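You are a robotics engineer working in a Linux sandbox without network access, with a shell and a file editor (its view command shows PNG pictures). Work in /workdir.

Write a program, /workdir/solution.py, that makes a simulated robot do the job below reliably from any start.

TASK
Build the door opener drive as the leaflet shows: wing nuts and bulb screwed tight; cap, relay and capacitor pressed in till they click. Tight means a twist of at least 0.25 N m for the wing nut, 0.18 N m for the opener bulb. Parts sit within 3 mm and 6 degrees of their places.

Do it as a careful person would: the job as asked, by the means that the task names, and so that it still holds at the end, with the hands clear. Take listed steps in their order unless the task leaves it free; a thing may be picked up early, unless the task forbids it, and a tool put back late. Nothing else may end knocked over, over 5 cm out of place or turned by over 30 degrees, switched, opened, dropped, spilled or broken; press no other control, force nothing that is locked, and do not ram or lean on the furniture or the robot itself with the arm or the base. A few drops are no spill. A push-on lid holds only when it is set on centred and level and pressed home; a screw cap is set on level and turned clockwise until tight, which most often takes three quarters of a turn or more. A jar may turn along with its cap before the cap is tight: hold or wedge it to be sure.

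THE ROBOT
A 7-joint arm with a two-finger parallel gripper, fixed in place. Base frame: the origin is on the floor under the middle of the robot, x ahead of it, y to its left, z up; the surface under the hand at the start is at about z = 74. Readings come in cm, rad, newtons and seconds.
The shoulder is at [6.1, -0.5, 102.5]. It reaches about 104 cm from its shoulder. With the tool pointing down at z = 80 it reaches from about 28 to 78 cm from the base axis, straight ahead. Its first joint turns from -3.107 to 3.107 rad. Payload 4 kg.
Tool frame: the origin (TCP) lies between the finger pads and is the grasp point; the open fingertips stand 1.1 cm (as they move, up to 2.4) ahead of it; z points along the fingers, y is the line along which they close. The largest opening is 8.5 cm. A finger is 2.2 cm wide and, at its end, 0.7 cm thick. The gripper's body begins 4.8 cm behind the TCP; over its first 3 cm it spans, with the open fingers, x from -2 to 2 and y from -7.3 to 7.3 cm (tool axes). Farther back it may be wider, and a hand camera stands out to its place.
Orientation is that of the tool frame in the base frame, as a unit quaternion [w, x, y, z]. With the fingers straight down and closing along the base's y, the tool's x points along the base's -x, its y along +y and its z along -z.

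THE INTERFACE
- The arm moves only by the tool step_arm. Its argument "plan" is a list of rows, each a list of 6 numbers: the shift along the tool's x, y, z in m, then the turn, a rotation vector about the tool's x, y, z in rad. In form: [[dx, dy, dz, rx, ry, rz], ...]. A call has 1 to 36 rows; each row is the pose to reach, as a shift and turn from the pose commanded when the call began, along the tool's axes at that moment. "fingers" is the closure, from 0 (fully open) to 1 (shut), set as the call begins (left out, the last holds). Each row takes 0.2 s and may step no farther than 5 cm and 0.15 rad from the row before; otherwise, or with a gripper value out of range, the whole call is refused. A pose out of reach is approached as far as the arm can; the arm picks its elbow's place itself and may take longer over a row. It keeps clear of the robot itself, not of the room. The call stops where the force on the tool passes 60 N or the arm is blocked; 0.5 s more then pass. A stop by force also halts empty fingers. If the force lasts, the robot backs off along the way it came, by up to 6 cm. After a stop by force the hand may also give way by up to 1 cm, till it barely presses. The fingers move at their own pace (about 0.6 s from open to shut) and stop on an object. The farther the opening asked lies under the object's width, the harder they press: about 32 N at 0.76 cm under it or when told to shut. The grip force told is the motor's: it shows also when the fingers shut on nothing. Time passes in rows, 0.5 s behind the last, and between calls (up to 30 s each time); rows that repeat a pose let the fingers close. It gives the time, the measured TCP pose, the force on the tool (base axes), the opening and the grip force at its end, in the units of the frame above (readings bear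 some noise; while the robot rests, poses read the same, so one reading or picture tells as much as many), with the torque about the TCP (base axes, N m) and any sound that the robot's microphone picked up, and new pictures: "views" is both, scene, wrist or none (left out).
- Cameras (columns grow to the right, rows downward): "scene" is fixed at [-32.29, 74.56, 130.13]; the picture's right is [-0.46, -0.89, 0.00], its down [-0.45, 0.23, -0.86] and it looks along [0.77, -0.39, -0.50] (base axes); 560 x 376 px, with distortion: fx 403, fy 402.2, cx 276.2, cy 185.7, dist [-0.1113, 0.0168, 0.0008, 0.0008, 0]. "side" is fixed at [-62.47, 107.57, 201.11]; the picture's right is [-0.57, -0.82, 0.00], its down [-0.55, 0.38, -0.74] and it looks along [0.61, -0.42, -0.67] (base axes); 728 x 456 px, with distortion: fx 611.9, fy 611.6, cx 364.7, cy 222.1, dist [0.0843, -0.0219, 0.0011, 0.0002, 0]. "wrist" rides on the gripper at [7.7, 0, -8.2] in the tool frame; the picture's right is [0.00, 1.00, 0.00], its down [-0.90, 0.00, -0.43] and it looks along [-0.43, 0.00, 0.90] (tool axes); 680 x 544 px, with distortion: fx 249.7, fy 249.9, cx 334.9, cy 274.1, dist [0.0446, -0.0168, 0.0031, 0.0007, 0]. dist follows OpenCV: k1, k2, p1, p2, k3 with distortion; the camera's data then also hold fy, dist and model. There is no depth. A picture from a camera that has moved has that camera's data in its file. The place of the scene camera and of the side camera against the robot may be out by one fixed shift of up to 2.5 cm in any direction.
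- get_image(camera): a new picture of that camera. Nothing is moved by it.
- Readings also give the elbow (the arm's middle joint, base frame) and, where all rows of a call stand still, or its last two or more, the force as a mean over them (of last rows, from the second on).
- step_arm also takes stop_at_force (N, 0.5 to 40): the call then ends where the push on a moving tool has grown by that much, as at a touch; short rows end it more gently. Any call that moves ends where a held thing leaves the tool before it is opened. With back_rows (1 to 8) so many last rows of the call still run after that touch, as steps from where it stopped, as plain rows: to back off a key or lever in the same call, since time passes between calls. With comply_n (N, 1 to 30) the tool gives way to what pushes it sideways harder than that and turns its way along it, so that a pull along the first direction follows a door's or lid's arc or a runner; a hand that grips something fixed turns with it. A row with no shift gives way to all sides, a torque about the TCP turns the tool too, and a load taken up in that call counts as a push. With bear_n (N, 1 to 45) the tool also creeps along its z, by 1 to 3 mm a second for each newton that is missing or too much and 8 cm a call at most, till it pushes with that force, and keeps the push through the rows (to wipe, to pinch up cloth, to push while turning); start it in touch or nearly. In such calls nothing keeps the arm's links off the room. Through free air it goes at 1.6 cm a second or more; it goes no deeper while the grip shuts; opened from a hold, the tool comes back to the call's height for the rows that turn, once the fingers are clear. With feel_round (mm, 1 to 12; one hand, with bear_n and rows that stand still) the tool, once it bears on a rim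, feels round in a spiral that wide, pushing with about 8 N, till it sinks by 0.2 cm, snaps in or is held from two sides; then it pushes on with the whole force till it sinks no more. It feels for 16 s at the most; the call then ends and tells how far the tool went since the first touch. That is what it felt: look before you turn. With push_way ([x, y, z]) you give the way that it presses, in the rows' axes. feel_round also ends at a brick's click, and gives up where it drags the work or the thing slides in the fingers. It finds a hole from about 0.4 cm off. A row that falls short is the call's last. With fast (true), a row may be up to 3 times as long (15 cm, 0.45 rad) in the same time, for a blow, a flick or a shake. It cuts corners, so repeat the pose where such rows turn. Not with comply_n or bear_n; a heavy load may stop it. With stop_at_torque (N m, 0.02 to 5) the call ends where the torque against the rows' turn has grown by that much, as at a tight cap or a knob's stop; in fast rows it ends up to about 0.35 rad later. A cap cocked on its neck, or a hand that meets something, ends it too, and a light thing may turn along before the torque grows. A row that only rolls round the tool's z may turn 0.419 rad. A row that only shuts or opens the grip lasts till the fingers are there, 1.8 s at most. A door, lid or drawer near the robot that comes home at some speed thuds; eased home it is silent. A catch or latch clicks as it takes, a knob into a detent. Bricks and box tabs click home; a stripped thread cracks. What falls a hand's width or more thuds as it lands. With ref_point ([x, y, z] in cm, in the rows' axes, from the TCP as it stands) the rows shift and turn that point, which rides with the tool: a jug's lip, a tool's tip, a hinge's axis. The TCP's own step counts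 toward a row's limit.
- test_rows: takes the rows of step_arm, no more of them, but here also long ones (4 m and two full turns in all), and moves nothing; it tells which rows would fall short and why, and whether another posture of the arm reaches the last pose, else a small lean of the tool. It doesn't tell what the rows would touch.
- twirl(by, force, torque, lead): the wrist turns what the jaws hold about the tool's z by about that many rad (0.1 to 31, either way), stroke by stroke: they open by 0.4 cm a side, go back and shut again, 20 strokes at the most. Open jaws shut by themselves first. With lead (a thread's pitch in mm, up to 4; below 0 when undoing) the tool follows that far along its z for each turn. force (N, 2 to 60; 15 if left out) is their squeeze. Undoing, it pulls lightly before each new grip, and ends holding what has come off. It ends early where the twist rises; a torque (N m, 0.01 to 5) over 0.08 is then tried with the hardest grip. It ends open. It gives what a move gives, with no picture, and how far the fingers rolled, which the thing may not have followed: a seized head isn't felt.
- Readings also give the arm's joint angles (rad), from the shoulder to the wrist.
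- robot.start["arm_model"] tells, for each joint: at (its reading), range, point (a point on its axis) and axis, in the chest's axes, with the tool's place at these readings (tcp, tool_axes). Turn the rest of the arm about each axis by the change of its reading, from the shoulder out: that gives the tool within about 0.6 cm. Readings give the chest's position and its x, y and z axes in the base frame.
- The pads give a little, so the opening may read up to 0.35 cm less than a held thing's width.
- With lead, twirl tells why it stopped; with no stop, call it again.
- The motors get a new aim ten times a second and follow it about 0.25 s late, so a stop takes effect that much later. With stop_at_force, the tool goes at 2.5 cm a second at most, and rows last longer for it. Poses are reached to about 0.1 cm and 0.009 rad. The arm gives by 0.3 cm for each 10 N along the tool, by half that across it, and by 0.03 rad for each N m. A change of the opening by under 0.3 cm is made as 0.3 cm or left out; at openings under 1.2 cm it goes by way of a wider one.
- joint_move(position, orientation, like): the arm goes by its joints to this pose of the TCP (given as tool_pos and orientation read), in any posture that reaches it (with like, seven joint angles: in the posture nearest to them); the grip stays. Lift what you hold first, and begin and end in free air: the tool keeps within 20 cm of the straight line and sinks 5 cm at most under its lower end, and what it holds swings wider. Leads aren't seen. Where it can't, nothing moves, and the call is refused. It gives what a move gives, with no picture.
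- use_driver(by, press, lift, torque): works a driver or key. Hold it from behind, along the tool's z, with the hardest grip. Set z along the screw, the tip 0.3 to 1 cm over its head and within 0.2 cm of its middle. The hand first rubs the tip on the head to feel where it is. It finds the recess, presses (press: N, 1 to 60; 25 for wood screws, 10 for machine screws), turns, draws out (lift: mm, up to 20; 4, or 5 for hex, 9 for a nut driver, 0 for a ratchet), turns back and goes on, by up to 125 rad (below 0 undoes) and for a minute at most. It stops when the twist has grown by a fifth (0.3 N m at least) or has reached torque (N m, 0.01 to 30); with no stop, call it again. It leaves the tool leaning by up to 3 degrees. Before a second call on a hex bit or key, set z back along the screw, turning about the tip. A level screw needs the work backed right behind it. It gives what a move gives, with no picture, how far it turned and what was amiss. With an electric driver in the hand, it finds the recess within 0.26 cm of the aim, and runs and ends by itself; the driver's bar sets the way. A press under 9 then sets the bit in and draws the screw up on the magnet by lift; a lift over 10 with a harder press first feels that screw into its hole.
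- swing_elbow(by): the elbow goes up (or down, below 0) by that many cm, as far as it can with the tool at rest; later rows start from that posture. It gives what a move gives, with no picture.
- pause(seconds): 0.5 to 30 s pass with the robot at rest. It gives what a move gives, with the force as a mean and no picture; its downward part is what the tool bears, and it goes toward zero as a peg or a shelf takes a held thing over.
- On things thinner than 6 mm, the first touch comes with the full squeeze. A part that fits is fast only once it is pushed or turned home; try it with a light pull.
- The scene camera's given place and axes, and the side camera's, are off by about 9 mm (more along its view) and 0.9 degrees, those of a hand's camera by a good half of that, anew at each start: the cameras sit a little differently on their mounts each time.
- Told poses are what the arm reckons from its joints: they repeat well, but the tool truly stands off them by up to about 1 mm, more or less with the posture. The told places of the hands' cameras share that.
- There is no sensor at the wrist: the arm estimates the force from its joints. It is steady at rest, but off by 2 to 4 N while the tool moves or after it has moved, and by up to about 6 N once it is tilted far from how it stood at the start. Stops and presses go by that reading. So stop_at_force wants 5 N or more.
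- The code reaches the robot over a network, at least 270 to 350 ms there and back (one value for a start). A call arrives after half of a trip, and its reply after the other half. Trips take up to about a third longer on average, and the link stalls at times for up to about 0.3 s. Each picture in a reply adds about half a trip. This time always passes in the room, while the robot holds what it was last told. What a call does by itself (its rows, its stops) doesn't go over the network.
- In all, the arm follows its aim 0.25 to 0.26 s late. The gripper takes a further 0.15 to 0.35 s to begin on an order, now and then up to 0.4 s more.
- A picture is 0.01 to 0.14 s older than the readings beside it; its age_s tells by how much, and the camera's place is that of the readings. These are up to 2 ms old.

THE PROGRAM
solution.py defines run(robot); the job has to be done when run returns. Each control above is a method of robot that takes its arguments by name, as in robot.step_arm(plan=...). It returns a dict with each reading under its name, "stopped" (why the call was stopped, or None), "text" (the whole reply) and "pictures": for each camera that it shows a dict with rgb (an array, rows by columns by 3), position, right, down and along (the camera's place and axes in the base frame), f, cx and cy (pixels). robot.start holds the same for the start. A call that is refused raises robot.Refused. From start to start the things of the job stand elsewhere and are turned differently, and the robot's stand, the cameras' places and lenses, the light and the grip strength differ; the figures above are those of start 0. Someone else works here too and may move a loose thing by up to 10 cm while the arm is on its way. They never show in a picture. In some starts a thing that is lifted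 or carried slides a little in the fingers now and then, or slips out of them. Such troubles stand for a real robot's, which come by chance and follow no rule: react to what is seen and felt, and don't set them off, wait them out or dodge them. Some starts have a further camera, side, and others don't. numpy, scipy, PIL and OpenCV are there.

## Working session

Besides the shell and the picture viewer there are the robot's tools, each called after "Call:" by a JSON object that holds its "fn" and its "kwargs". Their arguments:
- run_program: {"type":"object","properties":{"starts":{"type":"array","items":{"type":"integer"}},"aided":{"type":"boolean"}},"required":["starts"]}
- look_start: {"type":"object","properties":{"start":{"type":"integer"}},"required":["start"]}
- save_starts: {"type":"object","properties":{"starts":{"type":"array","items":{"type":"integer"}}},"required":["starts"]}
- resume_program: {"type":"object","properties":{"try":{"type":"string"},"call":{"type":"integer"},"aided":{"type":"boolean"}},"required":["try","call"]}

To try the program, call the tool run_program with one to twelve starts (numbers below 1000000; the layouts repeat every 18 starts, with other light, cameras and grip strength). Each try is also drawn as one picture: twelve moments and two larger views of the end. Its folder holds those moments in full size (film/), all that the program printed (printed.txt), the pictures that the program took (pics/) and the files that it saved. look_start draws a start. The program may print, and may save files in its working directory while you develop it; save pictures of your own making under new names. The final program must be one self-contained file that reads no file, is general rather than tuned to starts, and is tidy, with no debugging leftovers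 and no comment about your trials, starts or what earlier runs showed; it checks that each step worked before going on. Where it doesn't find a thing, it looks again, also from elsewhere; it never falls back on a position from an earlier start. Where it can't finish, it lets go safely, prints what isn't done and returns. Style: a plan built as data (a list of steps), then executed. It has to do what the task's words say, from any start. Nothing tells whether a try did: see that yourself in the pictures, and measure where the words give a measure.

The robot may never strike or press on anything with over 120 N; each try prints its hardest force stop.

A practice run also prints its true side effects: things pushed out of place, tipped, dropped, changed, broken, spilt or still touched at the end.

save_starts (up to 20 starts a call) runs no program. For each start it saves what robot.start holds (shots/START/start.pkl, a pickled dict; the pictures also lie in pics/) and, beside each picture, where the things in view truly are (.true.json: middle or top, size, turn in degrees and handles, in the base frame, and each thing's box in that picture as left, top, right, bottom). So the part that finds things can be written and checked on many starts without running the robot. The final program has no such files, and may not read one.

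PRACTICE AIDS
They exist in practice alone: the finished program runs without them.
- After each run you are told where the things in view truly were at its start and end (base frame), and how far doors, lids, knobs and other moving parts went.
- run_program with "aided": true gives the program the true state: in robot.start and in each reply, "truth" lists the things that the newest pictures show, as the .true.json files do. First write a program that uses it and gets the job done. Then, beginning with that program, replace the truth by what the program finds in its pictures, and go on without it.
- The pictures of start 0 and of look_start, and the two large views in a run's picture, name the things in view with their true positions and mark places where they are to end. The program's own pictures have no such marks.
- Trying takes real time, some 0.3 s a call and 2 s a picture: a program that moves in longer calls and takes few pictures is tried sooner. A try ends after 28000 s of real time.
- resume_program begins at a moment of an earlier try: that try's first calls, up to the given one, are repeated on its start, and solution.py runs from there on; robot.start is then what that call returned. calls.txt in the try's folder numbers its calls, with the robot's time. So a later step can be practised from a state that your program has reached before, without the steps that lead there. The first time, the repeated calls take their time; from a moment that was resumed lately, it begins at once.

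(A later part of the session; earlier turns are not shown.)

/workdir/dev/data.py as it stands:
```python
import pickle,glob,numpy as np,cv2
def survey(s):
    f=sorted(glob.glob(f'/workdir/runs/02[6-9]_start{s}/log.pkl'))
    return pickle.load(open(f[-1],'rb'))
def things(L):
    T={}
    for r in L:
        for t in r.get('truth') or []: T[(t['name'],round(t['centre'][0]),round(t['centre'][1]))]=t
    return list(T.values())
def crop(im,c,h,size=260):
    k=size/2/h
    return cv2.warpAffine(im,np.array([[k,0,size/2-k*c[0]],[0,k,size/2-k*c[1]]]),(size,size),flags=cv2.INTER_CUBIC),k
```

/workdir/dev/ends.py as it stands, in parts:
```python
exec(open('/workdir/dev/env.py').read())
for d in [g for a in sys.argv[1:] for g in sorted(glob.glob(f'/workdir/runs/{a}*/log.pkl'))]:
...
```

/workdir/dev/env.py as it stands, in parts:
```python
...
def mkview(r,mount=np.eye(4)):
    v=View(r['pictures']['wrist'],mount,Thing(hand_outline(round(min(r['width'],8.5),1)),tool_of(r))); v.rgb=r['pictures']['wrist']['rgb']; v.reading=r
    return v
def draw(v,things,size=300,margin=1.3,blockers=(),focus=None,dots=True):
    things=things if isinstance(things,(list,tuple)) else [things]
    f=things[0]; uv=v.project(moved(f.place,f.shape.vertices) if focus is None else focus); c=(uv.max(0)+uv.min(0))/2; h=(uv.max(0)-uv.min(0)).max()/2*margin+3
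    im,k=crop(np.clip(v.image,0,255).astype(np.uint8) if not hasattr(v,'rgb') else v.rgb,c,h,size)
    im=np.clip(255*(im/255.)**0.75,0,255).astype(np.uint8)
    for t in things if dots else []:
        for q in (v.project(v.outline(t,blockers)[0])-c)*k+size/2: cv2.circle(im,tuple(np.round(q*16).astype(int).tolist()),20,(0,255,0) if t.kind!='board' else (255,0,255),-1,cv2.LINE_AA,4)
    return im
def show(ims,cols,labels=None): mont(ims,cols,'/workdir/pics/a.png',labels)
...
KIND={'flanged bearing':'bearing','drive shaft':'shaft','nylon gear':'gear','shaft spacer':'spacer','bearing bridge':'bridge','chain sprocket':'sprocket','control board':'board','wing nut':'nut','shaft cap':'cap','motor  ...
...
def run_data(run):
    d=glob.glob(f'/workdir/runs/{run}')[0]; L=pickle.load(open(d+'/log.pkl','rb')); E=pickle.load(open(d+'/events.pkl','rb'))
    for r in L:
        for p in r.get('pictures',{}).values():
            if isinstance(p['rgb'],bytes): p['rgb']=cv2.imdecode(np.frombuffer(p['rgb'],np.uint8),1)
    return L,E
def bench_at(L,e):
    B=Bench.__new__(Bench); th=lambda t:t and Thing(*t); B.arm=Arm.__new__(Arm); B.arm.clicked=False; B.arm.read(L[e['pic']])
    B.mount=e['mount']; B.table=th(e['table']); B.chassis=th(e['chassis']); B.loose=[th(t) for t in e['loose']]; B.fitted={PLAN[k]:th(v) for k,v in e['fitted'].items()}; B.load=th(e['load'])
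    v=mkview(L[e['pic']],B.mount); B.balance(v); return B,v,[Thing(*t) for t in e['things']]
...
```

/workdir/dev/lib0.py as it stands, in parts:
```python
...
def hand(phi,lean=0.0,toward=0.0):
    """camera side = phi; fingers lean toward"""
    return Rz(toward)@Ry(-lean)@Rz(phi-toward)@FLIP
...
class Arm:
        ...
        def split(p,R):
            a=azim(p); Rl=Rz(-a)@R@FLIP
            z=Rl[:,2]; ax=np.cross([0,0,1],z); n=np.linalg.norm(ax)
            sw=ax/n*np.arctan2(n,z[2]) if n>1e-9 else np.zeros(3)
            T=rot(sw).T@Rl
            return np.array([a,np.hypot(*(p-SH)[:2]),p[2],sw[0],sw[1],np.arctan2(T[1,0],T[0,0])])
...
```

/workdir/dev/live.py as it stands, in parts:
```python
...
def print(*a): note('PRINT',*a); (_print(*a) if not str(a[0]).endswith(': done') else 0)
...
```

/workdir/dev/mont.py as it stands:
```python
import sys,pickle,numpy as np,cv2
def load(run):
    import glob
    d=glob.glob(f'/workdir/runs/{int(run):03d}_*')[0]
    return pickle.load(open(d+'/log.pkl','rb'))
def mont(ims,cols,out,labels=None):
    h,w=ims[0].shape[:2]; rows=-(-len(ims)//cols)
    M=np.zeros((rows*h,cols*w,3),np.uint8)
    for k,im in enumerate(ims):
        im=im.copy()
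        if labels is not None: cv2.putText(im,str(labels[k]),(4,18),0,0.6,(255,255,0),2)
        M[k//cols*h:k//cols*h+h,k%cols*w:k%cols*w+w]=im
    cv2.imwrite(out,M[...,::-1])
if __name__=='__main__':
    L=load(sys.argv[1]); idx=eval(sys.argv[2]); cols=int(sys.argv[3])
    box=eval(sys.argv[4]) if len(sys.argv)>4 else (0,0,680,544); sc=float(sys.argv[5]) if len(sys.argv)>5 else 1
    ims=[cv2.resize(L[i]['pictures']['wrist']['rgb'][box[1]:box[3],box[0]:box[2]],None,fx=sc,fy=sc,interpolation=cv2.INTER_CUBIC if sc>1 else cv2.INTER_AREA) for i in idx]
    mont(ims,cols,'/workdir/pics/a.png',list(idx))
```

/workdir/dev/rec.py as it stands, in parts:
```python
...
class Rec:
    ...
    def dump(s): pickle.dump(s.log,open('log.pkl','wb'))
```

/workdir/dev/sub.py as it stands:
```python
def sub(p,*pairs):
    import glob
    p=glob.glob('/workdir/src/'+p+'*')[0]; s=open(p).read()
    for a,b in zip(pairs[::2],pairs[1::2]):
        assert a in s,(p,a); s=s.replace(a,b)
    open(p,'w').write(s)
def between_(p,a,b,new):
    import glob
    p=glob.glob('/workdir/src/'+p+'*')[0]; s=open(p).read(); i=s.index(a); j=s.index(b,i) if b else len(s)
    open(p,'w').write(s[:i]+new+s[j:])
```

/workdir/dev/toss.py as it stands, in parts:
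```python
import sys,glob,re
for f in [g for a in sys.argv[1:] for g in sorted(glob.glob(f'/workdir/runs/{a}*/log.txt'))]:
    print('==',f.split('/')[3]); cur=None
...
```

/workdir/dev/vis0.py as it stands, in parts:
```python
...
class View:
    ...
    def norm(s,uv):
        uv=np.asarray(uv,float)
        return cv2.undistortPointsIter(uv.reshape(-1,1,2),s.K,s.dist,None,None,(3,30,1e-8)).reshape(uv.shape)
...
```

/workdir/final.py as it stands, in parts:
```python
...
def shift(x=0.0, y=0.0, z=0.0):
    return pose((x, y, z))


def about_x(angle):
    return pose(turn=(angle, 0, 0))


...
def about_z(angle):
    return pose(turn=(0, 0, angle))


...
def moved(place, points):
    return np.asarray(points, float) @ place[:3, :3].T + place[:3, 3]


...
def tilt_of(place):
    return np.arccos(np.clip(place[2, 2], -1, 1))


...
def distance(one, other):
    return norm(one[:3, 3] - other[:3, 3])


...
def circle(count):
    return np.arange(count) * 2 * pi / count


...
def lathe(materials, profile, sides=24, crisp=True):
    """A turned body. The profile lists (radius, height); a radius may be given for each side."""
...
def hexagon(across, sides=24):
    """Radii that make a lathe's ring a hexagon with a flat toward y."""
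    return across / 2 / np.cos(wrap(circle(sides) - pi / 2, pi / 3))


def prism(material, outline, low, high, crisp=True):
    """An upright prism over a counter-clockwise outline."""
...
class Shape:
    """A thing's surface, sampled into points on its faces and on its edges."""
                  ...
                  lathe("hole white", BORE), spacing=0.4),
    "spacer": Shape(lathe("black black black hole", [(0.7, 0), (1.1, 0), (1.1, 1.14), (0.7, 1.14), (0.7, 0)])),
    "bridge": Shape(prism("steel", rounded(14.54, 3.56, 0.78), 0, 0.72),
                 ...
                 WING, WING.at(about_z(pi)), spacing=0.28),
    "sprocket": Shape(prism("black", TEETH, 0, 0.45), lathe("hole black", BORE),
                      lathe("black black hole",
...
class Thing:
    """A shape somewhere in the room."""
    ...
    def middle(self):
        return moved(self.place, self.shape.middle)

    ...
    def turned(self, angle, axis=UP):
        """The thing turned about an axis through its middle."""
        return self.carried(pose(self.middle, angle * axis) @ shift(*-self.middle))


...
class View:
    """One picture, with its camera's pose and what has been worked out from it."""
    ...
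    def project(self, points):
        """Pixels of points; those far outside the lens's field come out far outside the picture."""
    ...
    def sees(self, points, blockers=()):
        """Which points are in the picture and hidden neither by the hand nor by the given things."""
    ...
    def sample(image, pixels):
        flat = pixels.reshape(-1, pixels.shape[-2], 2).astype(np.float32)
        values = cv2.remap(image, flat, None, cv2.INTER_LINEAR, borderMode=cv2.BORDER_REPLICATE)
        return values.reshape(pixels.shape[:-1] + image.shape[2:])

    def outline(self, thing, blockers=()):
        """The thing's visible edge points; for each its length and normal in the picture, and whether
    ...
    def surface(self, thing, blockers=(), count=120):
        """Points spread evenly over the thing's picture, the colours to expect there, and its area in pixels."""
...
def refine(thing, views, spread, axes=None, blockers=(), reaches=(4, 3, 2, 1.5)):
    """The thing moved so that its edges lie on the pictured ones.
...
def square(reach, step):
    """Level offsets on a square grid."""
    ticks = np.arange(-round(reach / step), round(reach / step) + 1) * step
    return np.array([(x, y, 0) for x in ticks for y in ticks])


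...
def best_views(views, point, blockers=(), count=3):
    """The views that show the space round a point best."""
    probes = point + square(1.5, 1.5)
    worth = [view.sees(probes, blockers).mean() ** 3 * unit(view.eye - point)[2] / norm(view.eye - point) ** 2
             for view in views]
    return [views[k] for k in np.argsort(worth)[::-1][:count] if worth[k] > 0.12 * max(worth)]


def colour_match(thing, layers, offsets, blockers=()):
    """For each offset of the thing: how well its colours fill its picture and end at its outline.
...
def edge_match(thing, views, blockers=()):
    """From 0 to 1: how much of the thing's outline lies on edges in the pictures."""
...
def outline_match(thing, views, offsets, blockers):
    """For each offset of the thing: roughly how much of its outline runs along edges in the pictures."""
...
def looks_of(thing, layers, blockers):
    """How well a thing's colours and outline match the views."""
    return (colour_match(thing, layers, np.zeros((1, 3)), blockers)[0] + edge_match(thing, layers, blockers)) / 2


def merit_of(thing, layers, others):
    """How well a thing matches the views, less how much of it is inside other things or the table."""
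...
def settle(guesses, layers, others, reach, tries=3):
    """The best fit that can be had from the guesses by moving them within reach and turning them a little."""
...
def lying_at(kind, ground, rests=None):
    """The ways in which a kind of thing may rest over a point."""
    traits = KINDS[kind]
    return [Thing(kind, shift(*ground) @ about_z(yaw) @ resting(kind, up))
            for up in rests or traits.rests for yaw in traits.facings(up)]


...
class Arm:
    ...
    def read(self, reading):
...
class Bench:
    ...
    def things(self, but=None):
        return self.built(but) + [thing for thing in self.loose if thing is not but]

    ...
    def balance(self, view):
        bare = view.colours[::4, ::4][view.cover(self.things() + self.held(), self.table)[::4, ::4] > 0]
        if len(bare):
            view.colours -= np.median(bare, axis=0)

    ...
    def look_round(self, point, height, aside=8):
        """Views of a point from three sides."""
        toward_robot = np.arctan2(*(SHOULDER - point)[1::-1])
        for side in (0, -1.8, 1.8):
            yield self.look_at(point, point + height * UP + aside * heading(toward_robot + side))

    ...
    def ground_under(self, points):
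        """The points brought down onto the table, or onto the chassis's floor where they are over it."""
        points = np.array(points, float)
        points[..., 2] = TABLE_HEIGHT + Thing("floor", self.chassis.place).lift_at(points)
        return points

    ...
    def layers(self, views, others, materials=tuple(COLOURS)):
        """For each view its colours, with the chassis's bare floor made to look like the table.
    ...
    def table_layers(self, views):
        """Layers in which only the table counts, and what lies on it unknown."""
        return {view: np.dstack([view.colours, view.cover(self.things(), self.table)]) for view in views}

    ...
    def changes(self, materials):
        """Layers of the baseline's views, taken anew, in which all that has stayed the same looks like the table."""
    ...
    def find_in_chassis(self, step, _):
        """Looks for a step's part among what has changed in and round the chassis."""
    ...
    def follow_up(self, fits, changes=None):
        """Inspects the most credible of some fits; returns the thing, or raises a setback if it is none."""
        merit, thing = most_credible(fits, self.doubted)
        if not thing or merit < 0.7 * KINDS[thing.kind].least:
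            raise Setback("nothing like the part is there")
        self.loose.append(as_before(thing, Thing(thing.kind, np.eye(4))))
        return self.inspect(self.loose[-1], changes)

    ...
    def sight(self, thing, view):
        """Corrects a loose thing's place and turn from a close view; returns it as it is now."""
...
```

View /workdir/pics/a.png

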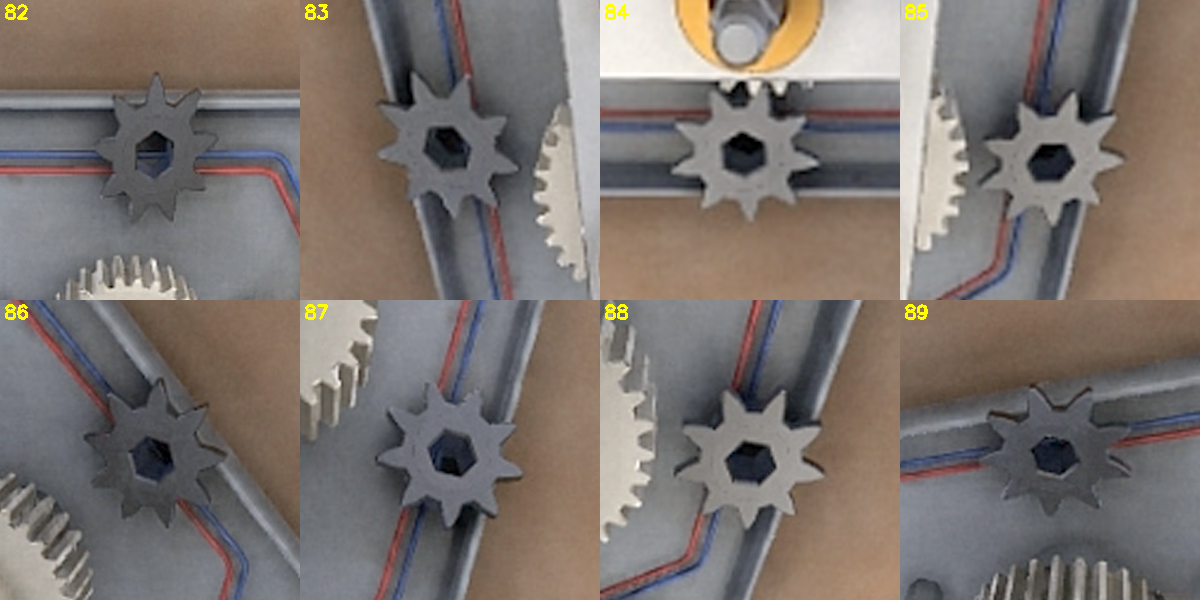

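```bash
cd /workdir; sed -n 1,228p src/d_view.py | sed -n 1,150p; sed -n 1,40p src/c_shape.py
```

```text
# ---------------------------------------------------------------------------------------- pictures

@dataclass(eq=False)
class Thing:
    """A shape somewhere in the room."""
    kind: str
    place: np.ndarray
    views: tuple = ()  # those in which it was found
    inspected: bool = False  # whether it has been looked at closely from several sides

    @property
    def shape(self):
        return SHAPES[self.kind]

    @property
    def middle(self):
        return moved(self.place, self.shape.middle)

    @property
    def bottom(self):
        """The height of its lowest point."""
        return moved(self.place, self.shape.vertices)[:, 2].min()

    def lift_at(self, points):
        """For a level slab: its thickness at those of the points that are over it, else zero."""
        size = self.shape.box[0, 1]
        return size[2] * (abs(moved(inv(self.place), points)[..., :2]) < size[:2]).all(axis=-1)

    def carried(self, move):
        return replace(self, place=move @ self.place)

    def turned(self, angle, axis=UP):
        """The thing turned about an axis through its middle."""
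        return self.carried(pose(self.middle, angle * axis) @ shift(*-self.middle))


def hand_outline(opening):
    """The hand as its own camera sees it."""
    key = f"hand {opening:.1f}"
    if key not in SHAPES:
        half, tip = opening / 2, fingertip(opening)
        links = [[(-1.6, low, -9.0), (1.6, high, tip - 4.2)] for low, high in ((half, 9.0), (-9.0, -half))]
        boxes = [*hand_boxes(opening)[:6], *np.array(links), np.array([(-3.5, -6, -9.0), (3.5, 6, -6.0)])]
        SHAPES[key] = Shape(*(block("black", *box.T, crisp=False) for box in boxes), spacing=9)
    return key


class View:
    """One picture, with its camera's pose and what has been worked out from it."""

    def __init__(self, picture, mount=np.eye(4), hand=None):
        self.told = frame(picture["position"], picture["along"], picture["down"])
        self.camera = self.told @ mount
        self.focal = np.array([picture["f"], picture.get("fy", picture["f"])])
        self.centre = np.array([picture["cx"], picture["cy"]])
        self.bend = np.array(picture.get("dist", np.zeros(5)), float)
        self.image = cv2.GaussianBlur(np.asarray(picture["rgb"], np.float32), (0, 0), 0.7)
        self.hand = hand
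        red, green, blue = np.moveaxis(np.log(self.image + 8), -1, 0)
        self.colours = np.dstack([(red + green + blue) / 3, red - blue, green - (red + blue) / 2])

    @property
    def eye(self):
        return self.camera[:3, 3]

    def project(self, points):
        """Pixels of points; those far outside the lens's field come out far outside the picture."""
        x, y, z = np.moveaxis((points - self.eye) @ self.camera[:3, :3], -1, 0)
        z = np.maximum(z, 0.45 * np.hypot(x, y) + 1e-6)
        x, y = x / z, y / z
        k1, k2, p1, p2 = self.bend[:4]
        square = x * x + y * y
        scale = 1 + k1 * square + k2 * square ** 2
        return self.centre + self.focal * np.stack([x * scale + 2 * p1 * x * y + p2 * (square + 2 * x * x),
                                                    y * scale + 2 * p2 * x * y + p1 * (square + 2 * y * y)], -1)

    def sees(self, points, blockers=()):
        """Which points are in the picture and hidden neither by the hand nor by the given things."""
        pixels = self.project(points)
        seen = ((pixels > 4) & (pixels < np.array(self.image.shape[1::-1]) - 5)).all(axis=1)
        for thing in (*([self.hand] if self.hand else []), *blockers):
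            if seen.any():
                back = inv(thing.place)
                seen[seen] = ~thing.shape.hides(moved(back, self.eye), moved(back, points[seen]))
        return seen

    @staticmethod
    def sample(image, pixels):
        flat = pixels.reshape(-1, pixels.shape[-2], 2).astype(np.float32)
        values = cv2.remap(image, flat, None, cv2.INTER_LINEAR, borderMode=cv2.BORDER_REPLICATE)
        return values.reshape(pixels.shape[:-1] + image.shape[2:])

    def outline(self, thing, blockers=()):
        """The thing's visible edge points; for each its length and normal in the picture, and whether
        the picture should get brighter (1) or darker (-1) along that normal."""
        points, runs, normals, tones, crease = thing.shape.edges
        facing = np.einsum("nsk,nk->ns", normals, moved(inv(thing.place), self.eye) - points) > 0
        drawn = np.flatnonzero(facing.any(axis=1) & (crease | ~facing.all(axis=1)))
        drawn = drawn[self.sees(moved(thing.place, points[drawn]), (thing, *blockers))]
        spots = moved(thing.place, points[drawn])
        run = self.project(moved(thing.place, points[drawn] + runs[drawn])) - self.project(spots)
        lit = tones[drawn] + 0.7 * (np.maximum(normals[drawn] @ thing.place[2, :3], 0) - 1)
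        rise = np.diff(np.where(facing[drawn], lit, np.where(tones[drawn] == TONES["hole"], -0.6, 0)))[:, 0]
        return spots, norm(run, axis=1), unit(run)[:, ::-1] * (-1, 1), (rise > 0.45) * 1 - (rise < -0.45)

    def surface(self, thing, blockers=(), count=120):
        """Points spread evenly over the thing's picture, the colours to expect there, and its area in pixels."""
        shape = thing.shape
        sight = moved(inv(thing.place), self.eye) - shape.points
        areas = np.cumsum(np.maximum((shape.normals * sight).sum(axis=1), 0) * shape.areas / norm(sight, axis=1) ** 3)
        picks = np.searchsorted(areas, (np.arange(count) + 0.5) / count * areas[-1])
        picks = picks[self.sees(moved(thing.place, shape.points[picks]), (thing, *blockers))]
        colours = shape.colours[picks]
        colours[:, 0] += SHADE * (np.maximum(shape.normals[picks] @ thing.place[2, :3], 0) - 1)
        return moved(thing.place, shape.points[picks]), colours, areas[-1] * self.focal.prod() * len(picks) / count

    def changed(self, before, points, points_before):
        """Which pixels differ from an earlier view from the same place, which is laid over this one by some points."""
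        warp = cv2.findHomography(before.project(points_before), self.project(points))[0]
        old = cv2.warpPerspective(np.dstack([before.colours, before.cover([])]), warp, self.image.shape[1::-1])
        both, old = old[..., 3] > 0.99, old[..., :3].copy()
        old += np.median((self.colours - old)[both], axis=0)
        excess = self.colours - np.clip(self.colours, cv2.erode(old, np.ones((3, 3))), cv2.dilate(old, np.ones((3, 3))))
        return both & (norm(cv2.GaussianBlur(excess, (0, 0), 1) / (0.09, 0.1, 0.04), axis=2) > 1)

    def onto(self, slab):
        """Which pixels look onto the top of a level slab, were nothing in the way."""
        height, width = self.image.shape[:2]
        coarse = np.dstack(np.meshgrid(np.arange(3.5, width, 8), np.arange(3.5, height, 8)))
        rays = cv2.undistortPoints(((coarse - self.centre) / self.focal).reshape(-1, 1, 2), np.eye(3), self.bend)
        camera = inv(slab.place) @ self.camera
        rays = np.column_stack([rays[:, 0], np.ones(len(rays))]) @ camera[:3, :3].T
        spots = camera[:2, 3] + rays[:, :2] * camera[2, 3] / np.maximum(-rays[:, 2:], 1e-3)
        beyond = (abs(spots - slab.shape.middle[:2]) - np.ptp(slab.shape.vertices[:, :2], axis=0) / 2).max(axis=1)
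        return cv2.resize(np.clip(beyond, -4, 4).reshape(coarse.shape[:2]), (width, height)) < -0.2

    def cover(self, things, slab=None, materials=tuple(COLOURS)):
        """A picture that is 1 but for its border, the hand, the things' faces of some materials, and round a slab."""
        free = np.zeros(self.image.shape[:2], np.uint8)
        free[3:-3, 3:-3] = self.onto(slab)[3:-3, 3:-3] if slab else 1
        for thing in (*([self.hand] if self.hand else []), *things):
            triangles = thing.shape.triangles[np.isin(thing.shape.paints, materials) | (thing is self.hand)]
            for triangle in self.project(moved(thing.place, triangles)).round().astype(np.int32):
                cv2.fillConvexPoly(free, triangle, 0)
        return cv2.erode(free, np.ones((3, 3))).astype(np.float32)

    def edge_offsets(self, pixels, normals, signs, reach):
        """How far along its normal the nearest strong edge lies from each pixel, and how strong it is."""


# ------------------------------------------------------------------------------------------ shapes

# The look of each material when it faces up, against the table's: brightness, warmth (red over blue)
# and greenness on a log scale, and the spread of each.
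COLOURS = {
    "table": (0.0, -0.06, 0.01, 0.27, 0.17, 0.04),
    "wood": (0.25, 0.1, 0.075, 0.27, 0.13, 0.03),
    "bronze": (0.15, 0.58, 0.18, 0.35, 0.22, 0.06),
    "steel": (0.45, -0.45, 0.0, 0.45, 0.16, 0.05),
    "grey": (0.1, -0.55, 0.0, 0.35, 0.15, 0.05),
    "white": (0.8, -0.4, 0.02, 0.3, 0.13, 0.05),
    "paper": (0.65, -0.37, 0.01, 0.45, 0.13, 0.05),
    "black": (-0.42, -0.38, -0.02, 0.35, 0.2, 0.06),
    "hole": (-0.7, 0.0, 0.0, 0.6, 0.6, 0.12),
    "red": (0.0, 0.56, -0.38, 0.35, 0.3, 0.12),
    "yellow": (0.35, 0.7, 0.38, 0.35, 0.3, 0.1),
    "green": (-0.05, -0.75, 0.42, 0.35, 0.25, 0.14),
    "blue": (0.1, -1.28, -0.12, 0.35, 0.27, 0.08),
}
ALIKE = {"bronze": ["wood"], "yellow": ["wood"], "white": ["paper", "steel"], "steel": ["paper", "white", "grey"]}
SHADE = 0.7  # how much darker a face looks when it stands upright

# How much brighter than the table the uncoloured materials look when they face up.
TONES = {"white": 1.2, "steel": 0.7, "grey": 0.5, "black": -0.6, "hole": -0.61}


@dataclass
class Loft:
    """A skin over a stack of rings, with one material for each band between two rings."""
    rings: np.ndarray
    materials: list
    crisp: bool = True  # whether its edges are exact enough to be looked for in pictures

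    def at(self, place):
        return replace(self, rings=moved(place, self.rings))


def lathe(materials, profile, sides=24, crisp=True):
```

```bash
cd /workdir; cat > /tmp/s.py <<'E'
exec(open('/workdir/dev/env.py').read())
L,E=run_data('050_start61'); e=[e for e in E if e['tag']=='inspect' and e['pic']==88][0]
B,v,T=bench_at(L,e); B.loose=[t for t in B.loose if t.kind!='sprocket']; others=B.things()
V=[mkview(L[p],e['mount']) for p in range(82,90)]
for v in V: B.balance(v)
true=Thing('sprocket',shift(33.8,37.0,75.2)@about_z(radians(-12))@about_x(pi)@shift(z=-0.785))
best=max((refine(true.turned(a),V,FLAT,blockers=others,reaches=(3,2,1.5)) for a in circle(72)[:24]),key=lambda t:edge_match(t,V,others))
print(best.middle,tilt_of(best.place))
for name,t in(('true',best),('chosen',T[0])):
    print(name,[round(edge_match(t,[v],others),2) for v in V], round(edge_match(t,V,others),2), round(colour_match(t,B.layers(V,others,KINDS['sprocket'].look_alikes),np.zeros((1,3)),others)[0],2))
old=View.outline
View.outline=lambda s,*a:(lambda r:(*r[:3],0*r[3]))(old(s,*a))
best=max((refine(true.turned(a),V,FLAT,blockers=others,reaches=(3,2,1.5)) for a in circle(72)[:24]),key=lambda t:edge_match(t,V,others))
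for name,t in(('true',best),('chosen',T[0])):
    print(name,[round(edge_match(t,[v],others),2) for v in V], round(edge_match(t,V,others),2))
show([draw(v,best,300,1.4,others) for v in V],4)
for v in V:
    p,c,a=v.surface(best,others); print(np.median(v.sample(v.colours,v.project(p)),axis=0))
E
python /tmp/s.py
```

```text
[33.7   37.064 75.205] 3.141592653589793
true [np.float64(0.3), np.float64(0.3), np.float64(0.33), np.float64(0.4), np.float64(0.38), np.float64(0.28), np.float64(0.35), np.float64(0.46)] 0.37 0.36
chosen [np.float64(0.25), np.float64(0.3), np.float64(0.26), np.float64(0.29), np.float64(0.25), np.float64(0.26), np.float64(0.25), np.float64(0.21)] 0.27 0.35
true [np.float64(0.52), np.float64(0.65), np.float64(0.7), np.float64(0.64), np.float64(0.52), np.float64(0.58), np.float64(0.63), np.float64(0.54)] 0.62
chosen [np.float64(0.3), np.float64(0.35), np.float64(0.32), np.float64(0.35), np.float64(0.28), np.float64(0.33), np.float64(0.29), np.float64(0.28)] 0.32
[-0.46  -0.519 -0.009]
[-0.117 -0.563 -0.016]
[ 0.073 -0.469 -0.001]
[ 0.054 -0.442  0.003]
[-0.691 -0.569 -0.017]
[-0.185 -0.61  -0.031]
[-0.035 -0.442  0.005]
[-0.647 -0.603 -0.022]
```

View /workdir/pics/a.png

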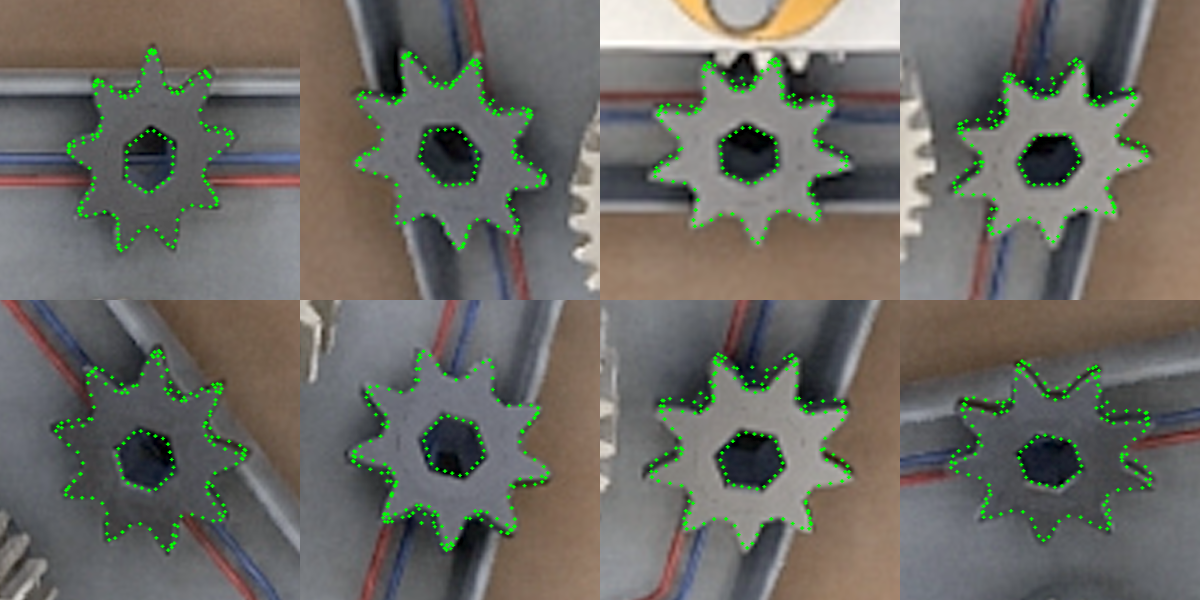

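```bash
cd /workdir; sed -n 40,90p src/c_shape.py; cat > /tmp/s.py <<'E'
exec(open('/workdir/dev/env.py').read())
rows=[]
for r in sorted(glob.glob('/workdir/runs/04[1478]_start*')):
    try: L,E=run_data(r.split('/')[-1])
    except Exception as x: continue
    es=[e for e in E if e['tag'] in('sight','find') and e['things'] and e['things'][0] and e['things'][0][0]=='sprocket']
    if not es: continue
    e=es[-1]; B,v,T=bench_at(L,e); t=T[0]
    P=moved(t.place,[(1.45*cos(a),1.45*sin(a),0.45) for a in circle(9)]); H=moved(t.place,[(0.95*cos(a),0.95*sin(a),1.57) for a in circle(9)])
    out=[]
    for p in [e['pic']]+list(range(1,16)):
        v=mkview(L[p],e['mount']); B.balance(v); s=v.sees(P,[t])
        if s.sum()>=4 and norm(v.eye-t.middle)<45: out.append(np.median(v.sample(v.colours,v.project(P[s])),axis=0))
    out=np.array(out); print(r[-11:],out[:,0].round(2),out[:,1:].mean(0).round(2))
E
python /tmp/s.py
```

```text
def lathe(materials, profile, sides=24, crisp=True):
    """A turned body. The profile lists (radius, height); a radius may be given for each side."""
    angles = circle(sides)
    rings = [np.column_stack([radius * np.cos(angles), radius * np.sin(angles), np.full(sides, z)])
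             for radius, z in profile]
    names = materials.split()
    return Loft(np.array(rings), names * (len(rings) - 1) if len(names) == 1 else names, crisp)


def hexagon(across, sides=24):
    """Radii that make a lathe's ring a hexagon with a flat toward y."""
    return across / 2 / np.cos(wrap(circle(sides) - pi / 2, pi / 3))


def prism(material, outline, low, high, crisp=True):
    """An upright prism over a counter-clockwise outline."""
    outline = np.array(outline, float)
    middle = np.tile(outline.mean(axis=0), (len(outline), 1))
    rings = [np.column_stack([ring, np.full(len(ring), z)])
             for ring, z in ((middle, low), (outline, low), (outline, high), (middle, high))]
    return Loft(np.array(rings), [material] * 3, crisp)


def block(material, x, y, z, crisp=True):
    """A box over the given ranges of x, y and z."""
    return prism(material, [(x[0], y[0]), (x[1], y[0]), (x[1], y[1]), (x[0], y[1])], *z, crisp)


def rounded(length, width, radius, steps=4):
    """The outline of a rectangle with round corners."""
    return [(sx * (length / 2 - radius) + radius * cos(angle), sy * (width / 2 - radius) + radius * sin(angle))
            for quarter, (sx, sy) in enumerate(((1, 1), (-1, 1), (-1, -1), (1, -1)))
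            for angle in (quarter + np.linspace(0, 1, steps)) * pi / 2]


def wall(material, outline_at, profile):
    """A wall round a floor plan; the profile lists (inset, height)."""
    rings = [[(x, y, z) for x, y in outline_at(inset)] for inset, z in profile]
    return Loft(np.array(rings), [material] * (len(rings) - 1))


def patch(materials, outline, x, y, z):
    """A label or a hole's mouth on a top face; the materials are the face's and the patch's."""
    rings = [[(x + size * u, y + size * v, z + 0.01) for u, v in outline] for size in (1.02, 1, 0)]
    return Loft(np.array(rings), materials.split())


def disc(radius):
    return [(radius * cos(angle), radius * sin(angle)) for angle in circle(20)]


041_start43 [-0.04 -0.41 -0.22  0.12 -0.21 -0.51 -0.43 -0.52] [-0.5  -0.02]
041_start44 [-0.49 -0.22 -0.04] [-0.49 -0.01]
041_start45 [-0.15 -0.52 -0.59 -0.4  -0.11 -0.32 -0.46 -0.46 -0.5 ] [-0.51 -0.02]
041_start46 [-0.53 -0.62 -0.49 -0.53 -0.6  -0.61 -0.48 -0.55 -0.27] [-0.49 -0.02]
044_start53 [-0.41 -0.33 -0.1 ] [-0.45 -0.01]
044_start54 [0.06 0.04 0.01] [-0.18 -0.  ]
044_start55 [ 0.1  -0.46 -0.23  0.09 -0.47] [-0.47 -0.01]
044_start56 [ 0.06 -0.07  0.02  0.06] [-0.13 -0.  ]
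start100003 [-0.54 -0.61 -0.36 -0.07 -0.37] [-0.47 -0.01]
047_start57 [-0.58 -0.32 -0.03] [-0.47 -0.  ]
047_start58 [-0.51 -0.44 -0.52 -0.47 -0.23 -0.44 -0.43 -0.41 -0.33] [-0.49 -0.02]
047_start59 [-0.29 -0.52 -0.56 -0.53 -0.52 -0.62 -0.58 -0.54] [-0.48 -0.02]
048_start11 [-0.46 -0.35 -0.16 -0.37] [-0.47 -0.01]
048_start14 [-0.25 -0.34 -0.13 -0.4  -0.27 -0.24 -0.48] [-0.46 -0.01]
048_start30 [-0.53 -0.56 -0.55 -0.47 -0.66 -0.64 -0.64 -0.56 -0.58] [-0.49 -0.02]
/048_start4 [-0.34 -0.55 -0.6  -0.46 -0.21 -0.44 -0.5  -0.42 -0.46] [-0.5  -0.02]
```

```bash
cd /workdir; cat > /tmp/s.py <<'E'
exec(open('/workdir/dev/env.py').read())
old=SHAPES['sprocket']; COLOURS['gunmetal']=COLOURS['black']
new=Shape(replace(prism("black", TEETH, 0, 0.45),materials="gunmetal black black".split()), lathe("hole gunmetal", BORE),
 lathe("black black hole",[(1.19, 0.45), (1.19, 1.57), (hexagon(1.18), 1.57), (hexagon(1.18), 0.45)]))
part=int(sys.argv[1])
if part==0:
  for r in sorted(glob.glob('/workdir/runs/04[1478]_start*')):
    try: L,E=run_data(r.split('/')[-1])
    except Exception as x: continue
    e=[e for e in E if e['tag']=='find' and e['things'] and e['things'][0] and e['things'][0][0]=='sprocket'][0]
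    B,v,T=bench_at(L,e); t=T[0]; V=[mkview(L[p],e['mount']) for p in range(2,e['pic']+1)]
    near=best_views(V,t.middle,B.things())
    for v in near: B.balance(v)
    layers=B.table_layers(near); out=[]
    for S in (old,new):
        SHAPES['sprocket']=S
        out.append([round(float(settle(lying_at('sprocket',t.middle*(1,1,0)+74*UP,[up]),layers,B.things(),1.2)[0]),2) for up in KINDS['sprocket'].rests])
    print(r[-11:],len(near),out,flush=True)
else:
  for r in sorted(glob.glob('/workdir/runs/0[345]*_start*')):
    if not os.path.exists(r+'/events.pkl') or 'inspect sprocket' not in open(r+'/log.txt').read(): continue
    L,E=run_data(r.split('/')[-1])
    for e in [e for e in E if e['tag']=='inspect' and e['things'] and e['things'][0][0]=='sprocket'][:2]:
        k=[k for k in L[e['pic']].get('truth',[]) if 'sprocket' in k['name']]
        if not k or k[0]['centre'][2]>76.2: continue
        B,v,T=bench_at(L,e); B.loose=[t for t in B.loose if t.kind!='sprocket']; V=[mkview(L[p],e['mount']) for p in range(e['pic']-2,e['pic']+1)]
        for v in V: B.balance(v)
        layers=B.layers(V,B.things()); out=[]; g=B.ground_under(k[0]['centre'])
        for S in (old,new):
            SHAPES['sprocket']=S
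            out.append([round(float(settle(lying_at('sprocket',g,[up]),layers,B.things(),1.2)[0]),2) for up in KINDS['sprocket'].rests])
        print(r[-11:],e['pic'],'tilt',k[0]['tilt'],'ground',g[2],out,flush=True)
E
sed -i '1a import os' /tmp/s.py; (timeout 550 python /tmp/s.py 0 > /tmp/c1.txt 2>&1 &); timeout 550 python /tmp/s.py 1; cat /tmp/c1.txt
```

```text
034_start11 190 tilt 0 ground 74.0 [[0.6, 0.39, 0.46], [0.6, 0.4, 0.48]]
035_start29 44 tilt 0 ground 74.0 [[0.63, 0.39, 0.47], [0.63, 0.42, 0.49]]
043_start51 164 tilt 0 ground 74.0 [[0.59, 0.39, 0.47], [0.59, 0.4, 0.5]]
043_start51 168 tilt 0 ground 74.0 [[0.59, 0.37, 0.46], [0.59, 0.38, 0.48]]
043_start52 103 tilt 0 ground 74.0 [[0.61, 0.39, 0.47], [0.61, 0.4, 0.48]]
043_start52 107 tilt 0 ground 74.0 [[0.59, 0.39, 0.46], [0.59, 0.41, 0.47]]
044_start54 76 tilt 0 ground 74.0 [[0.62, 0.41, 0.47], [0.62, 0.42, 0.48]]
044_start56 69 tilt 0 ground 74.0 [[0.64, 0.4, 0.49], [0.64, 0.42, 0.5]]
049_start60 88 tilt 0 ground 74.0 [[0.61, 0.39, 0.47], [0.61, 0.4, 0.49]]
049_start61 119 tilt 120 ground 74.4 [[0.45, 0.51, 0.39], [0.45, 0.52, 0.42]]
049_start61 130 tilt 101 ground 74.4 [[0.36, 0.46, 0.36], [0.36, 0.46, 0.38]]
049_start62 116 tilt 180 ground 74.4 [[0.29, 0.31, 0.25], [0.29, 0.3, 0.27]]
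049_start62 127 tilt 180 ground 74.4 [[0.28, 0.31, 0.26], [0.28, 0.31, 0.28]]
050_start61 88 tilt 180 ground 74.4 [[0.29, 0.29, 0.24], [0.29, 0.3, 0.28]]
050_start61 99 tilt 180 ground 74.4 [[0.29, 0.3, 0.26], [0.29, 0.3, 0.29]]
041_start43 3 [[0.65, 0.46, 0.48], [0.65, 0.46, 0.51]]
041_start44 3 [[0.66, 0.5, 0.55], [0.66, 0.51, 0.57]]
041_start45 3 [[0.61, 0.44, 0.51], [0.61, 0.45, 0.54]]
041_start46 3 [[0.68, 0.49, 0.52], [0.68, 0.51, 0.55]]
044_start53 3 [[0.66, 0.51, 0.51], [0.66, 0.51, 0.55]]
044_start54 3 [[0.7, 0.56, 0.53], [0.7, 0.56, 0.56]]
044_start55 3 [[0.62, 0.47, 0.5], [0.62, 0.47, 0.52]]
044_start56 3 [[0.71, 0.52, 0.56], [0.71, 0.54, 0.58]]
start100003 3 [[0.6, 0.47, 0.52], [0.6, 0.49, 0.56]]
047_start57 3 [[0.61, 0.48, 0.53], [0.61, 0.48, 0.57]]
047_start58 3 [[0.63, 0.46, 0.47], [0.63, 0.48, 0.53]]
047_start59 3 [[0.65, 0.5, 0.49], [0.65, 0.5, 0.52]]
048_start11 3 [[0.59, 0.45, 0.52], [0.59, 0.47, 0.55]]
048_start14 3 [[0.67, 0.46, 0.48], [0.67, 0.48, 0.52]]
048_start30 3 [[0.7, 0.48, 0.52], [0.7, 0.49, 0.55]]
/048_start4 3 [[0.66, 0.46, 0.48], [0.66, 0.46, 0.51]]
```

```bash
cd /workdir; cat > /tmp/e.py <<'E'
exec(open('/workdir/dev/sub.py').read())
sub('c_s','''    "hole": (-0.7,''','''    "gunmetal": (-0.35, -0.45, -0.02, 0.4, 0.2, 0.06),
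    "hole": (-0.7,''',
'''def prism(material, outline, low, high, crisp=True):
    """An upright prism over a counter-clockwise outline."""''','''def prism(material, outline, low, high, crisp=True, underside=None):
    """An upright prism over a counter-clockwise outline; its underside may be of another material."""''',
'''[material] * 3, crisp)''','''[underside or material, material, material], crisp)''',
'''Shape(prism("black", TEETH, 0, 0.45), lathe("hole black", BORE),''','''Shape(prism("black", TEETH, 0, 0.45, underside="gunmetal"), lathe("hole gunmetal", BORE),''',
'''ALIKE = {"bronze": ["wood"], "yellow": ["wood"], "white": ["paper", "steel"], "steel": ["paper", "white", "grey"]}''',
'''ALIKE = {"bronze": ["wood"], "yellow": ["wood"], "white": ["paper", "steel"], "steel": ["paper", "white", "grey"],
         "black": ["gunmetal"]}''')
E
python /tmp/e.py; cat > /tmp/s.py <<'E'
exec(open('/workdir/dev/env.py').read())
note=lambda *a:print(*[ (x.middle.round(2),round(np.degrees(tilt_of(x.place)))) if isinstance(x,Thing) else np.round(x,2) if isinstance(x,(float,list)) else '' if isinstance(x,(View,np.ndarray)) else x for x in a if a[0]!='chassis'],flush=True) if a[0]!='chassis' else 0
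run,pic=sys.argv[1],int(sys.argv[2])
L,E=run_data(run); e=[e for e in E if e['tag']=='inspect' and e['pic']==pic][0]
st=[x for x in E if x['tag']=='step' and x['n']<e['n']][-1]
B,v,T=bench_at(L,e); B.loose=[t for t in B.loose if t.kind!='sprocket']; B.doubted=[]; B.load=None
def mk(p):
    v=mkview(L[p],e['mount']); B.balance(v); return v
B.baseline=[(B.chassis.place,mk(p)) for p in range(st['pic']+1,st['pic']+5)]
new=[mk(p) for p in range(pic-6,pic+2)]
B.look_from=lambda *a:new.pop(0); B.look_round=lambda *a:[new.pop(0) for _ in range(3)]
print([ (k['centre'],k['tilt']) for k in L[pic]['truth'] if 'sprocket' in k['name']])
t=B.find_in_chassis(PLAN[8],None); B.sight(t,new.pop(0))
E
(python /tmp/s.py 050_start61 88 > /tmp/c1.txt 2>&1 &); python /tmp/s.py 049_start62 116 2>&1 | tail; sleep 20; tail /tmp/c1.txt
```

```text
[([41.3, 26.5, 75.2], 180)]
find in chassis 0.42 (array([40.01, 27.43, 75.19]), 180) [0.42 0.4  0.37 0.3  0.25]
inspect sprocket 0.47 (array([41.31, 26.49, 75.19]), 180)  [0.37 0.37 0.4  0.43 0.37 0.36 0.37 0.47]
sight sprocket 0.47 (array([41.29, 26.51, 75.19]), 180) 
Traceback (most recent call last):
  File "/tmp/s.py", line 13, in <module>
    t=B.find_in_chassis(PLAN[8],None); B.sight(t,new.pop(0))
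                                       ~~~~~~~^^^^^^^^^^^^^^
  File "/workdir/src/i_bench.py", line 374, in sight
    return self.revise(thing, merit, seen, 0.6 if thing.inspected and norm(seen.middle - thing.middle) < 0.4 else 1)
           ~~~~~~~~~~~^^^^^^^^^^^^^^^^^^^^^^^^^^^^^^^^^^^^^^^^^^^^^^^^^^^^^^^^^^^^^^^^^^^^^^^^^^^^^^^^^^^^^^^^^^^^^^
  File "/workdir/src/i_bench.py", line 324, in revise
    raise Setback(f"the {thing.kind} is not where it was thought to be")
Setback: the sprocket is not where it was thought to be
```

```bash
cd /workdir; head -5 /tmp/c1.txt; cat >> /tmp/s.py <<'E'
E
sed -e 's/^t=B.find_in_chassis.*$//' /tmp/s.py > /tmp/s2.py; cat >> /tmp/s2.py <<'E'
ch=B.changes(KINDS['sprocket'].look_alikes); V=B.look_round(); layers=dict.fromkeys(V)|ch; others=B.things()
true=Thing('sprocket',shift(33.7,37.06,75.2)@about_x(pi)@shift(z=-0.785))
fits=[refine(true.turned(a),layers,FLAT,blockers=others,reaches=(3,2,1.5)) for a in circle(72)[:24]]
best=max(fits,key=lambda t:merit_of(t,layers,others)); print(best.middle,merit_of(best,layers,others),looks_of(best,layers,others),edge_match(best,layers,others),colour_match(best,layers,np.zeros((1,3)),others))
print(np.round([merit_of(t,layers,others) for t in fits],2))
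for g in lying_at('sprocket',np.array([33.7,37.06,74.4]),[KINDS['sprocket'].rests[2]])[:12]:
    o=square(1.5,0.15); a=colour_match(g,layers,o,others); b=outline_match(g,layers,o,others); k=(a+2*b).argmax(); print(o[k],a[k].round(2),b[k].round(2),o[b.argmax()],b.max().round(2))
E
python /tmp/s2.py 050_start61 88
```

```text
[([33.8, 37.0, 75.2], 180)]
find in chassis 0.43 (array([34.83, 36.51, 75.82]), 128) [0.43 0.39 0.3  0.31]
inspect sprocket 0.43 (array([34.91, 36.64, 75.82]), 128)  [0.37 0.4  0.43 0.43 0.42 0.39 0.42 0.41]
sight sprocket 0.42 (array([34.5 , 35.53, 75.82]), 128) 
Traceback (most recent call last):
[([33.8, 37.0, 75.2], 180)]
[33.632 37.123 75.205] 0.41033294394259523 0.4694696345900773 0.5236889428976644 [0.415]
[0.29 0.33 0.32 0.31 0.4  0.41 0.41 0.4  0.28 0.3  0.32 0.3  0.4  0.41 0.41 0.41 0.28 0.32 0.32 0.31 0.4  0.41 0.41 0.41]
[ 1.2 -0.6  0. ] 0.58 0.48 [-0.15  0.    0.  ] 0.51
[ 1.2 -0.3  0. ] 0.59 0.5 [0. 0. 0.] 0.53
[ 1.5 -0.9  0. ] 0.58 0.48 [0. 0. 0.] 0.52
[0. 0. 0.] 0.4 0.61 [0. 0. 0.] 0.61
[ 1.35 -0.3   0.  ] 0.54 0.5 [0.  0.3 0. ] 0.51
[ 1.05 -0.15  0.  ] 0.51 0.51 [0. 0. 0.] 0.53
[ 1.35 -0.75  0.  ] 0.55 0.48 [0. 0. 0.] 0.53
[0.   0.15 0.  ] 0.4 0.59 [0. 0. 0.] 0.59
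[ 1.35 -0.6   0.  ] 0.59 0.48 [-0.15  0.3   0.  ] 0.51
[ 1.35 -0.45  0.  ] 0.61 0.48 [0. 0. 0.] 0.51
[ 1.5  -0.75  0.  ] 0.6 0.48 [0. 0. 0.] 0.53
[0.   0.15 0.  ] 0.43 0.58 [0. 0. 0.] 0.59
```

```bash
cd /workdir; cat > dev/chg.py <<'E'
# offline: all recorded in-chassis inspections; dump each fit's merit, edge match and error
exec(open('/workdir/dev/env.py').read())
import os
part=int(sys.argv[1]); cases=[]; out=[]
for r in sorted(glob.glob('/workdir/runs/0[45]*_start*')):
    if not os.path.exists(r+'/events.pkl'): continue
    E=pickle.load(open(r+'/events.pkl','rb')); seen=[]
    for i,e in enumerate(E):
        if e['tag']=='find' and 'in chassis' in e['text'] and e['things'] and e['things'][0][0] in('spacer','sprocket','nut'):
            nx=[x for x in E[i+1:i+3] if x['tag']=='inspect' and x['pic']==e['pic']+3]
            if nx and seen.count(e['things'][0][0])<2: seen.append(e['things'][0][0]); cases.append((r.split('/')[-1],i,nx[0]['pic']))
print(len(cases),flush=True)
for run,i,pic in cases[part::2]:
    L,E=run_data(run); e=E[i]; kind=e['things'][0][0]
    st=[x for x in E if x['tag']=='step' and x['n']<e['n']][-1]
    B,v,T=bench_at(L,e); B.doubted=[]; B.load=None
    def mk(p):
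        v=mkview(L[p],e['mount']); B.balance(v); return v
    B.baseline=[(B.chassis.place,mk(p)) for p in range(st['pic']+1,st['pic']+5)]
    new=[mk(p) for p in range(pic-6,pic+1)]
    if max(distance(a.hand.place,b[1].hand.place) for a,b in zip(new,B.baseline))>1.5: print(run,pic,'no baseline'); continue
    B.look_from=lambda *a:new.pop(0); B.look_round=lambda *a:[new.pop(0) for _ in range(3)]
    tr=[k for k in L[pic]['truth'] if KIND.get(k['name'])==kind]
    if not tr: continue
    got=[]; mc=most_credible
    def most_credible(fits,d): got.append(fits); return mc(fits,d)
    try: B.follow_up([(1,T[0])],B.changes(KINDS[kind].look_alikes))
    except Setback: pass
    most_credible=mc; B.loose=[t for t in B.loose if not t.inspected]; others=B.things(); rows=[]
    for m,t in got[-1]:
        k=min(tr,key=lambda k:norm(t.middle-k['centre'])); dt=abs(np.degrees(tilt_of(t.place))-k['tilt'])
        if kind=='spacer': dt=min(dt,abs(180-np.degrees(tilt_of(t.place))-k['tilt']))
        rows.append((m,edge_match(t,t.views,others),norm(t.middle-k['centre']),dt))
    rows=np.array(rows); out.append((run,pic,kind,rows)); pickle.dump(out,open(f'/tmp/chg{part}.pkl','wb'))
    print(run,pic,kind,*[f'w{w}:{rows[(rows[:,0]+w*rows[:,1]).argmax()].round(2)}' for w in (0,0.5,1)],'best err',rows[:,2].min().round(2),flush=True)
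E
(python dev/chg.py 0 > /tmp/c1.txt 2>&1 &); (python dev/chg.py 1 > /tmp/c2.txt 2>&1 &) ; sleep 575; cat /tmp/c1.txt /tmp/c2.txt
```

```text
19
042_start47 46 spacer w0:[0.54 0.48 0.12 0.  ] w0.5:[0.54 0.48 0.12 0.  ] w1:[0.54 0.48 0.12 0.  ] best err 0.1
042_start47 151 nut w0:[ 0.35  0.18 23.93 93.79] w0.5:[ 0.34  0.21 24.77  3.79] w1:[ 0.34  0.21 24.77  3.79] best err 20.22
042_start48 72 nut w0:[0.63 0.63 0.01 0.  ] w0.5:[0.63 0.63 0.01 0.  ] w1:[0.63 0.63 0.01 0.  ] best err 0.01
042_start49 75 spacer w0:[0.44 0.43 0.12 0.  ] w0.5:[0.44 0.43 0.12 0.  ] w1:[0.44 0.43 0.12 0.  ] best err 0.12
042_start50 56 spacer w0:[0.44 0.44 0.15 2.97] w0.5:[0.44 0.44 0.15 2.97] w1:[0.44 0.44 0.15 2.97] best err 0.15
049_start61 119 sprocket w0:[ 0.46  0.32  1.1  60.  ] w0.5:[ 0.46  0.32  1.1  60.  ] w1:[ 0.46  0.32  1.1  60.  ] best err 0.6
049_start62 116 sprocket w0:[0.47 0.46 0.02 0.  ] w0.5:[0.47 0.46 0.02 0.  ] w1:[0.47 0.46 0.02 0.  ] best err 0.02
049_start63 113 sprocket w0:[0.62 0.51 0.23 0.42] w0.5:[0.62 0.51 0.23 0.42] w1:[0.62 0.51 0.23 0.42] best err 0.18
050_start61 99 sprocket w0:[ 0.44  0.29  1.32 38.71] w0.5:[ 0.44  0.29  1.32 38.71] w1:[0.42 0.33 1.93 0.  ] best err 1.25
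050_start62 99 sprocket w0:[0.58 0.47 0.11 1.86] w0.5:[0.58 0.47 0.11 1.86] w1:[0.58 0.47 0.11 1.86] best err 0.05
19
042_start47 72 nut w0:[ 0.44  0.25  1.19 31.  ] w0.5:[ 0.44  0.25  1.19 31.  ] w1:[ 0.44  0.25  1.19 31.  ] best err 0.74
042_start48 46 spacer w0:[0.6  0.68 0.09 0.  ] w0.5:[0.6  0.68 0.09 0.  ] w1:[0.6  0.68 0.09 0.  ] best err 0.09
042_start49 46 spacer w0:[0.44 0.43 0.11 0.  ] w0.5:[0.44 0.43 0.11 0.  ] w1:[0.44 0.43 0.11 0.  ] best err 0.11
042_start50 46 spacer w0:[0.47 0.43 0.1  0.  ] w0.5:[0.47 0.43 0.1  0.  ] w1:[0.47 0.43 0.1  0.  ] best err 0.1
049_start60 84 sprocket w0:[0.63 0.47 0.11 2.64] w0.5:[0.63 0.47 0.11 2.64] w1:[0.63 0.47 0.11 2.64] best err 0.11
049_start61 130 sprocket w0:[ 0.47  0.33  1.02 79.  ] w0.5:[ 0.47  0.33  1.02 79.  ] w1:[ 0.47  0.33  1.02 79.  ] best err 0.46
049_start62 127 sprocket w0:[0.41 0.45 0.04 0.  ] w0.5:[0.41 0.45 0.04 0.  ] w1:[0.41 0.45 0.04 0.  ] best err 0.04
050_start61 88 sprocket w0:[0.43 0.3  1.43 0.  ] w0.5:[0.43 0.3  1.43 0.  ] w1:[0.43 0.3  1.43 0.  ] best err 1.08
050_start62 88 sprocket w0:[0.59 0.48 0.1  1.66] w0.5:[0.59 0.48 0.1  1.66] w1:[0.59 0.48 0.1  1.66] best err 0.1
```

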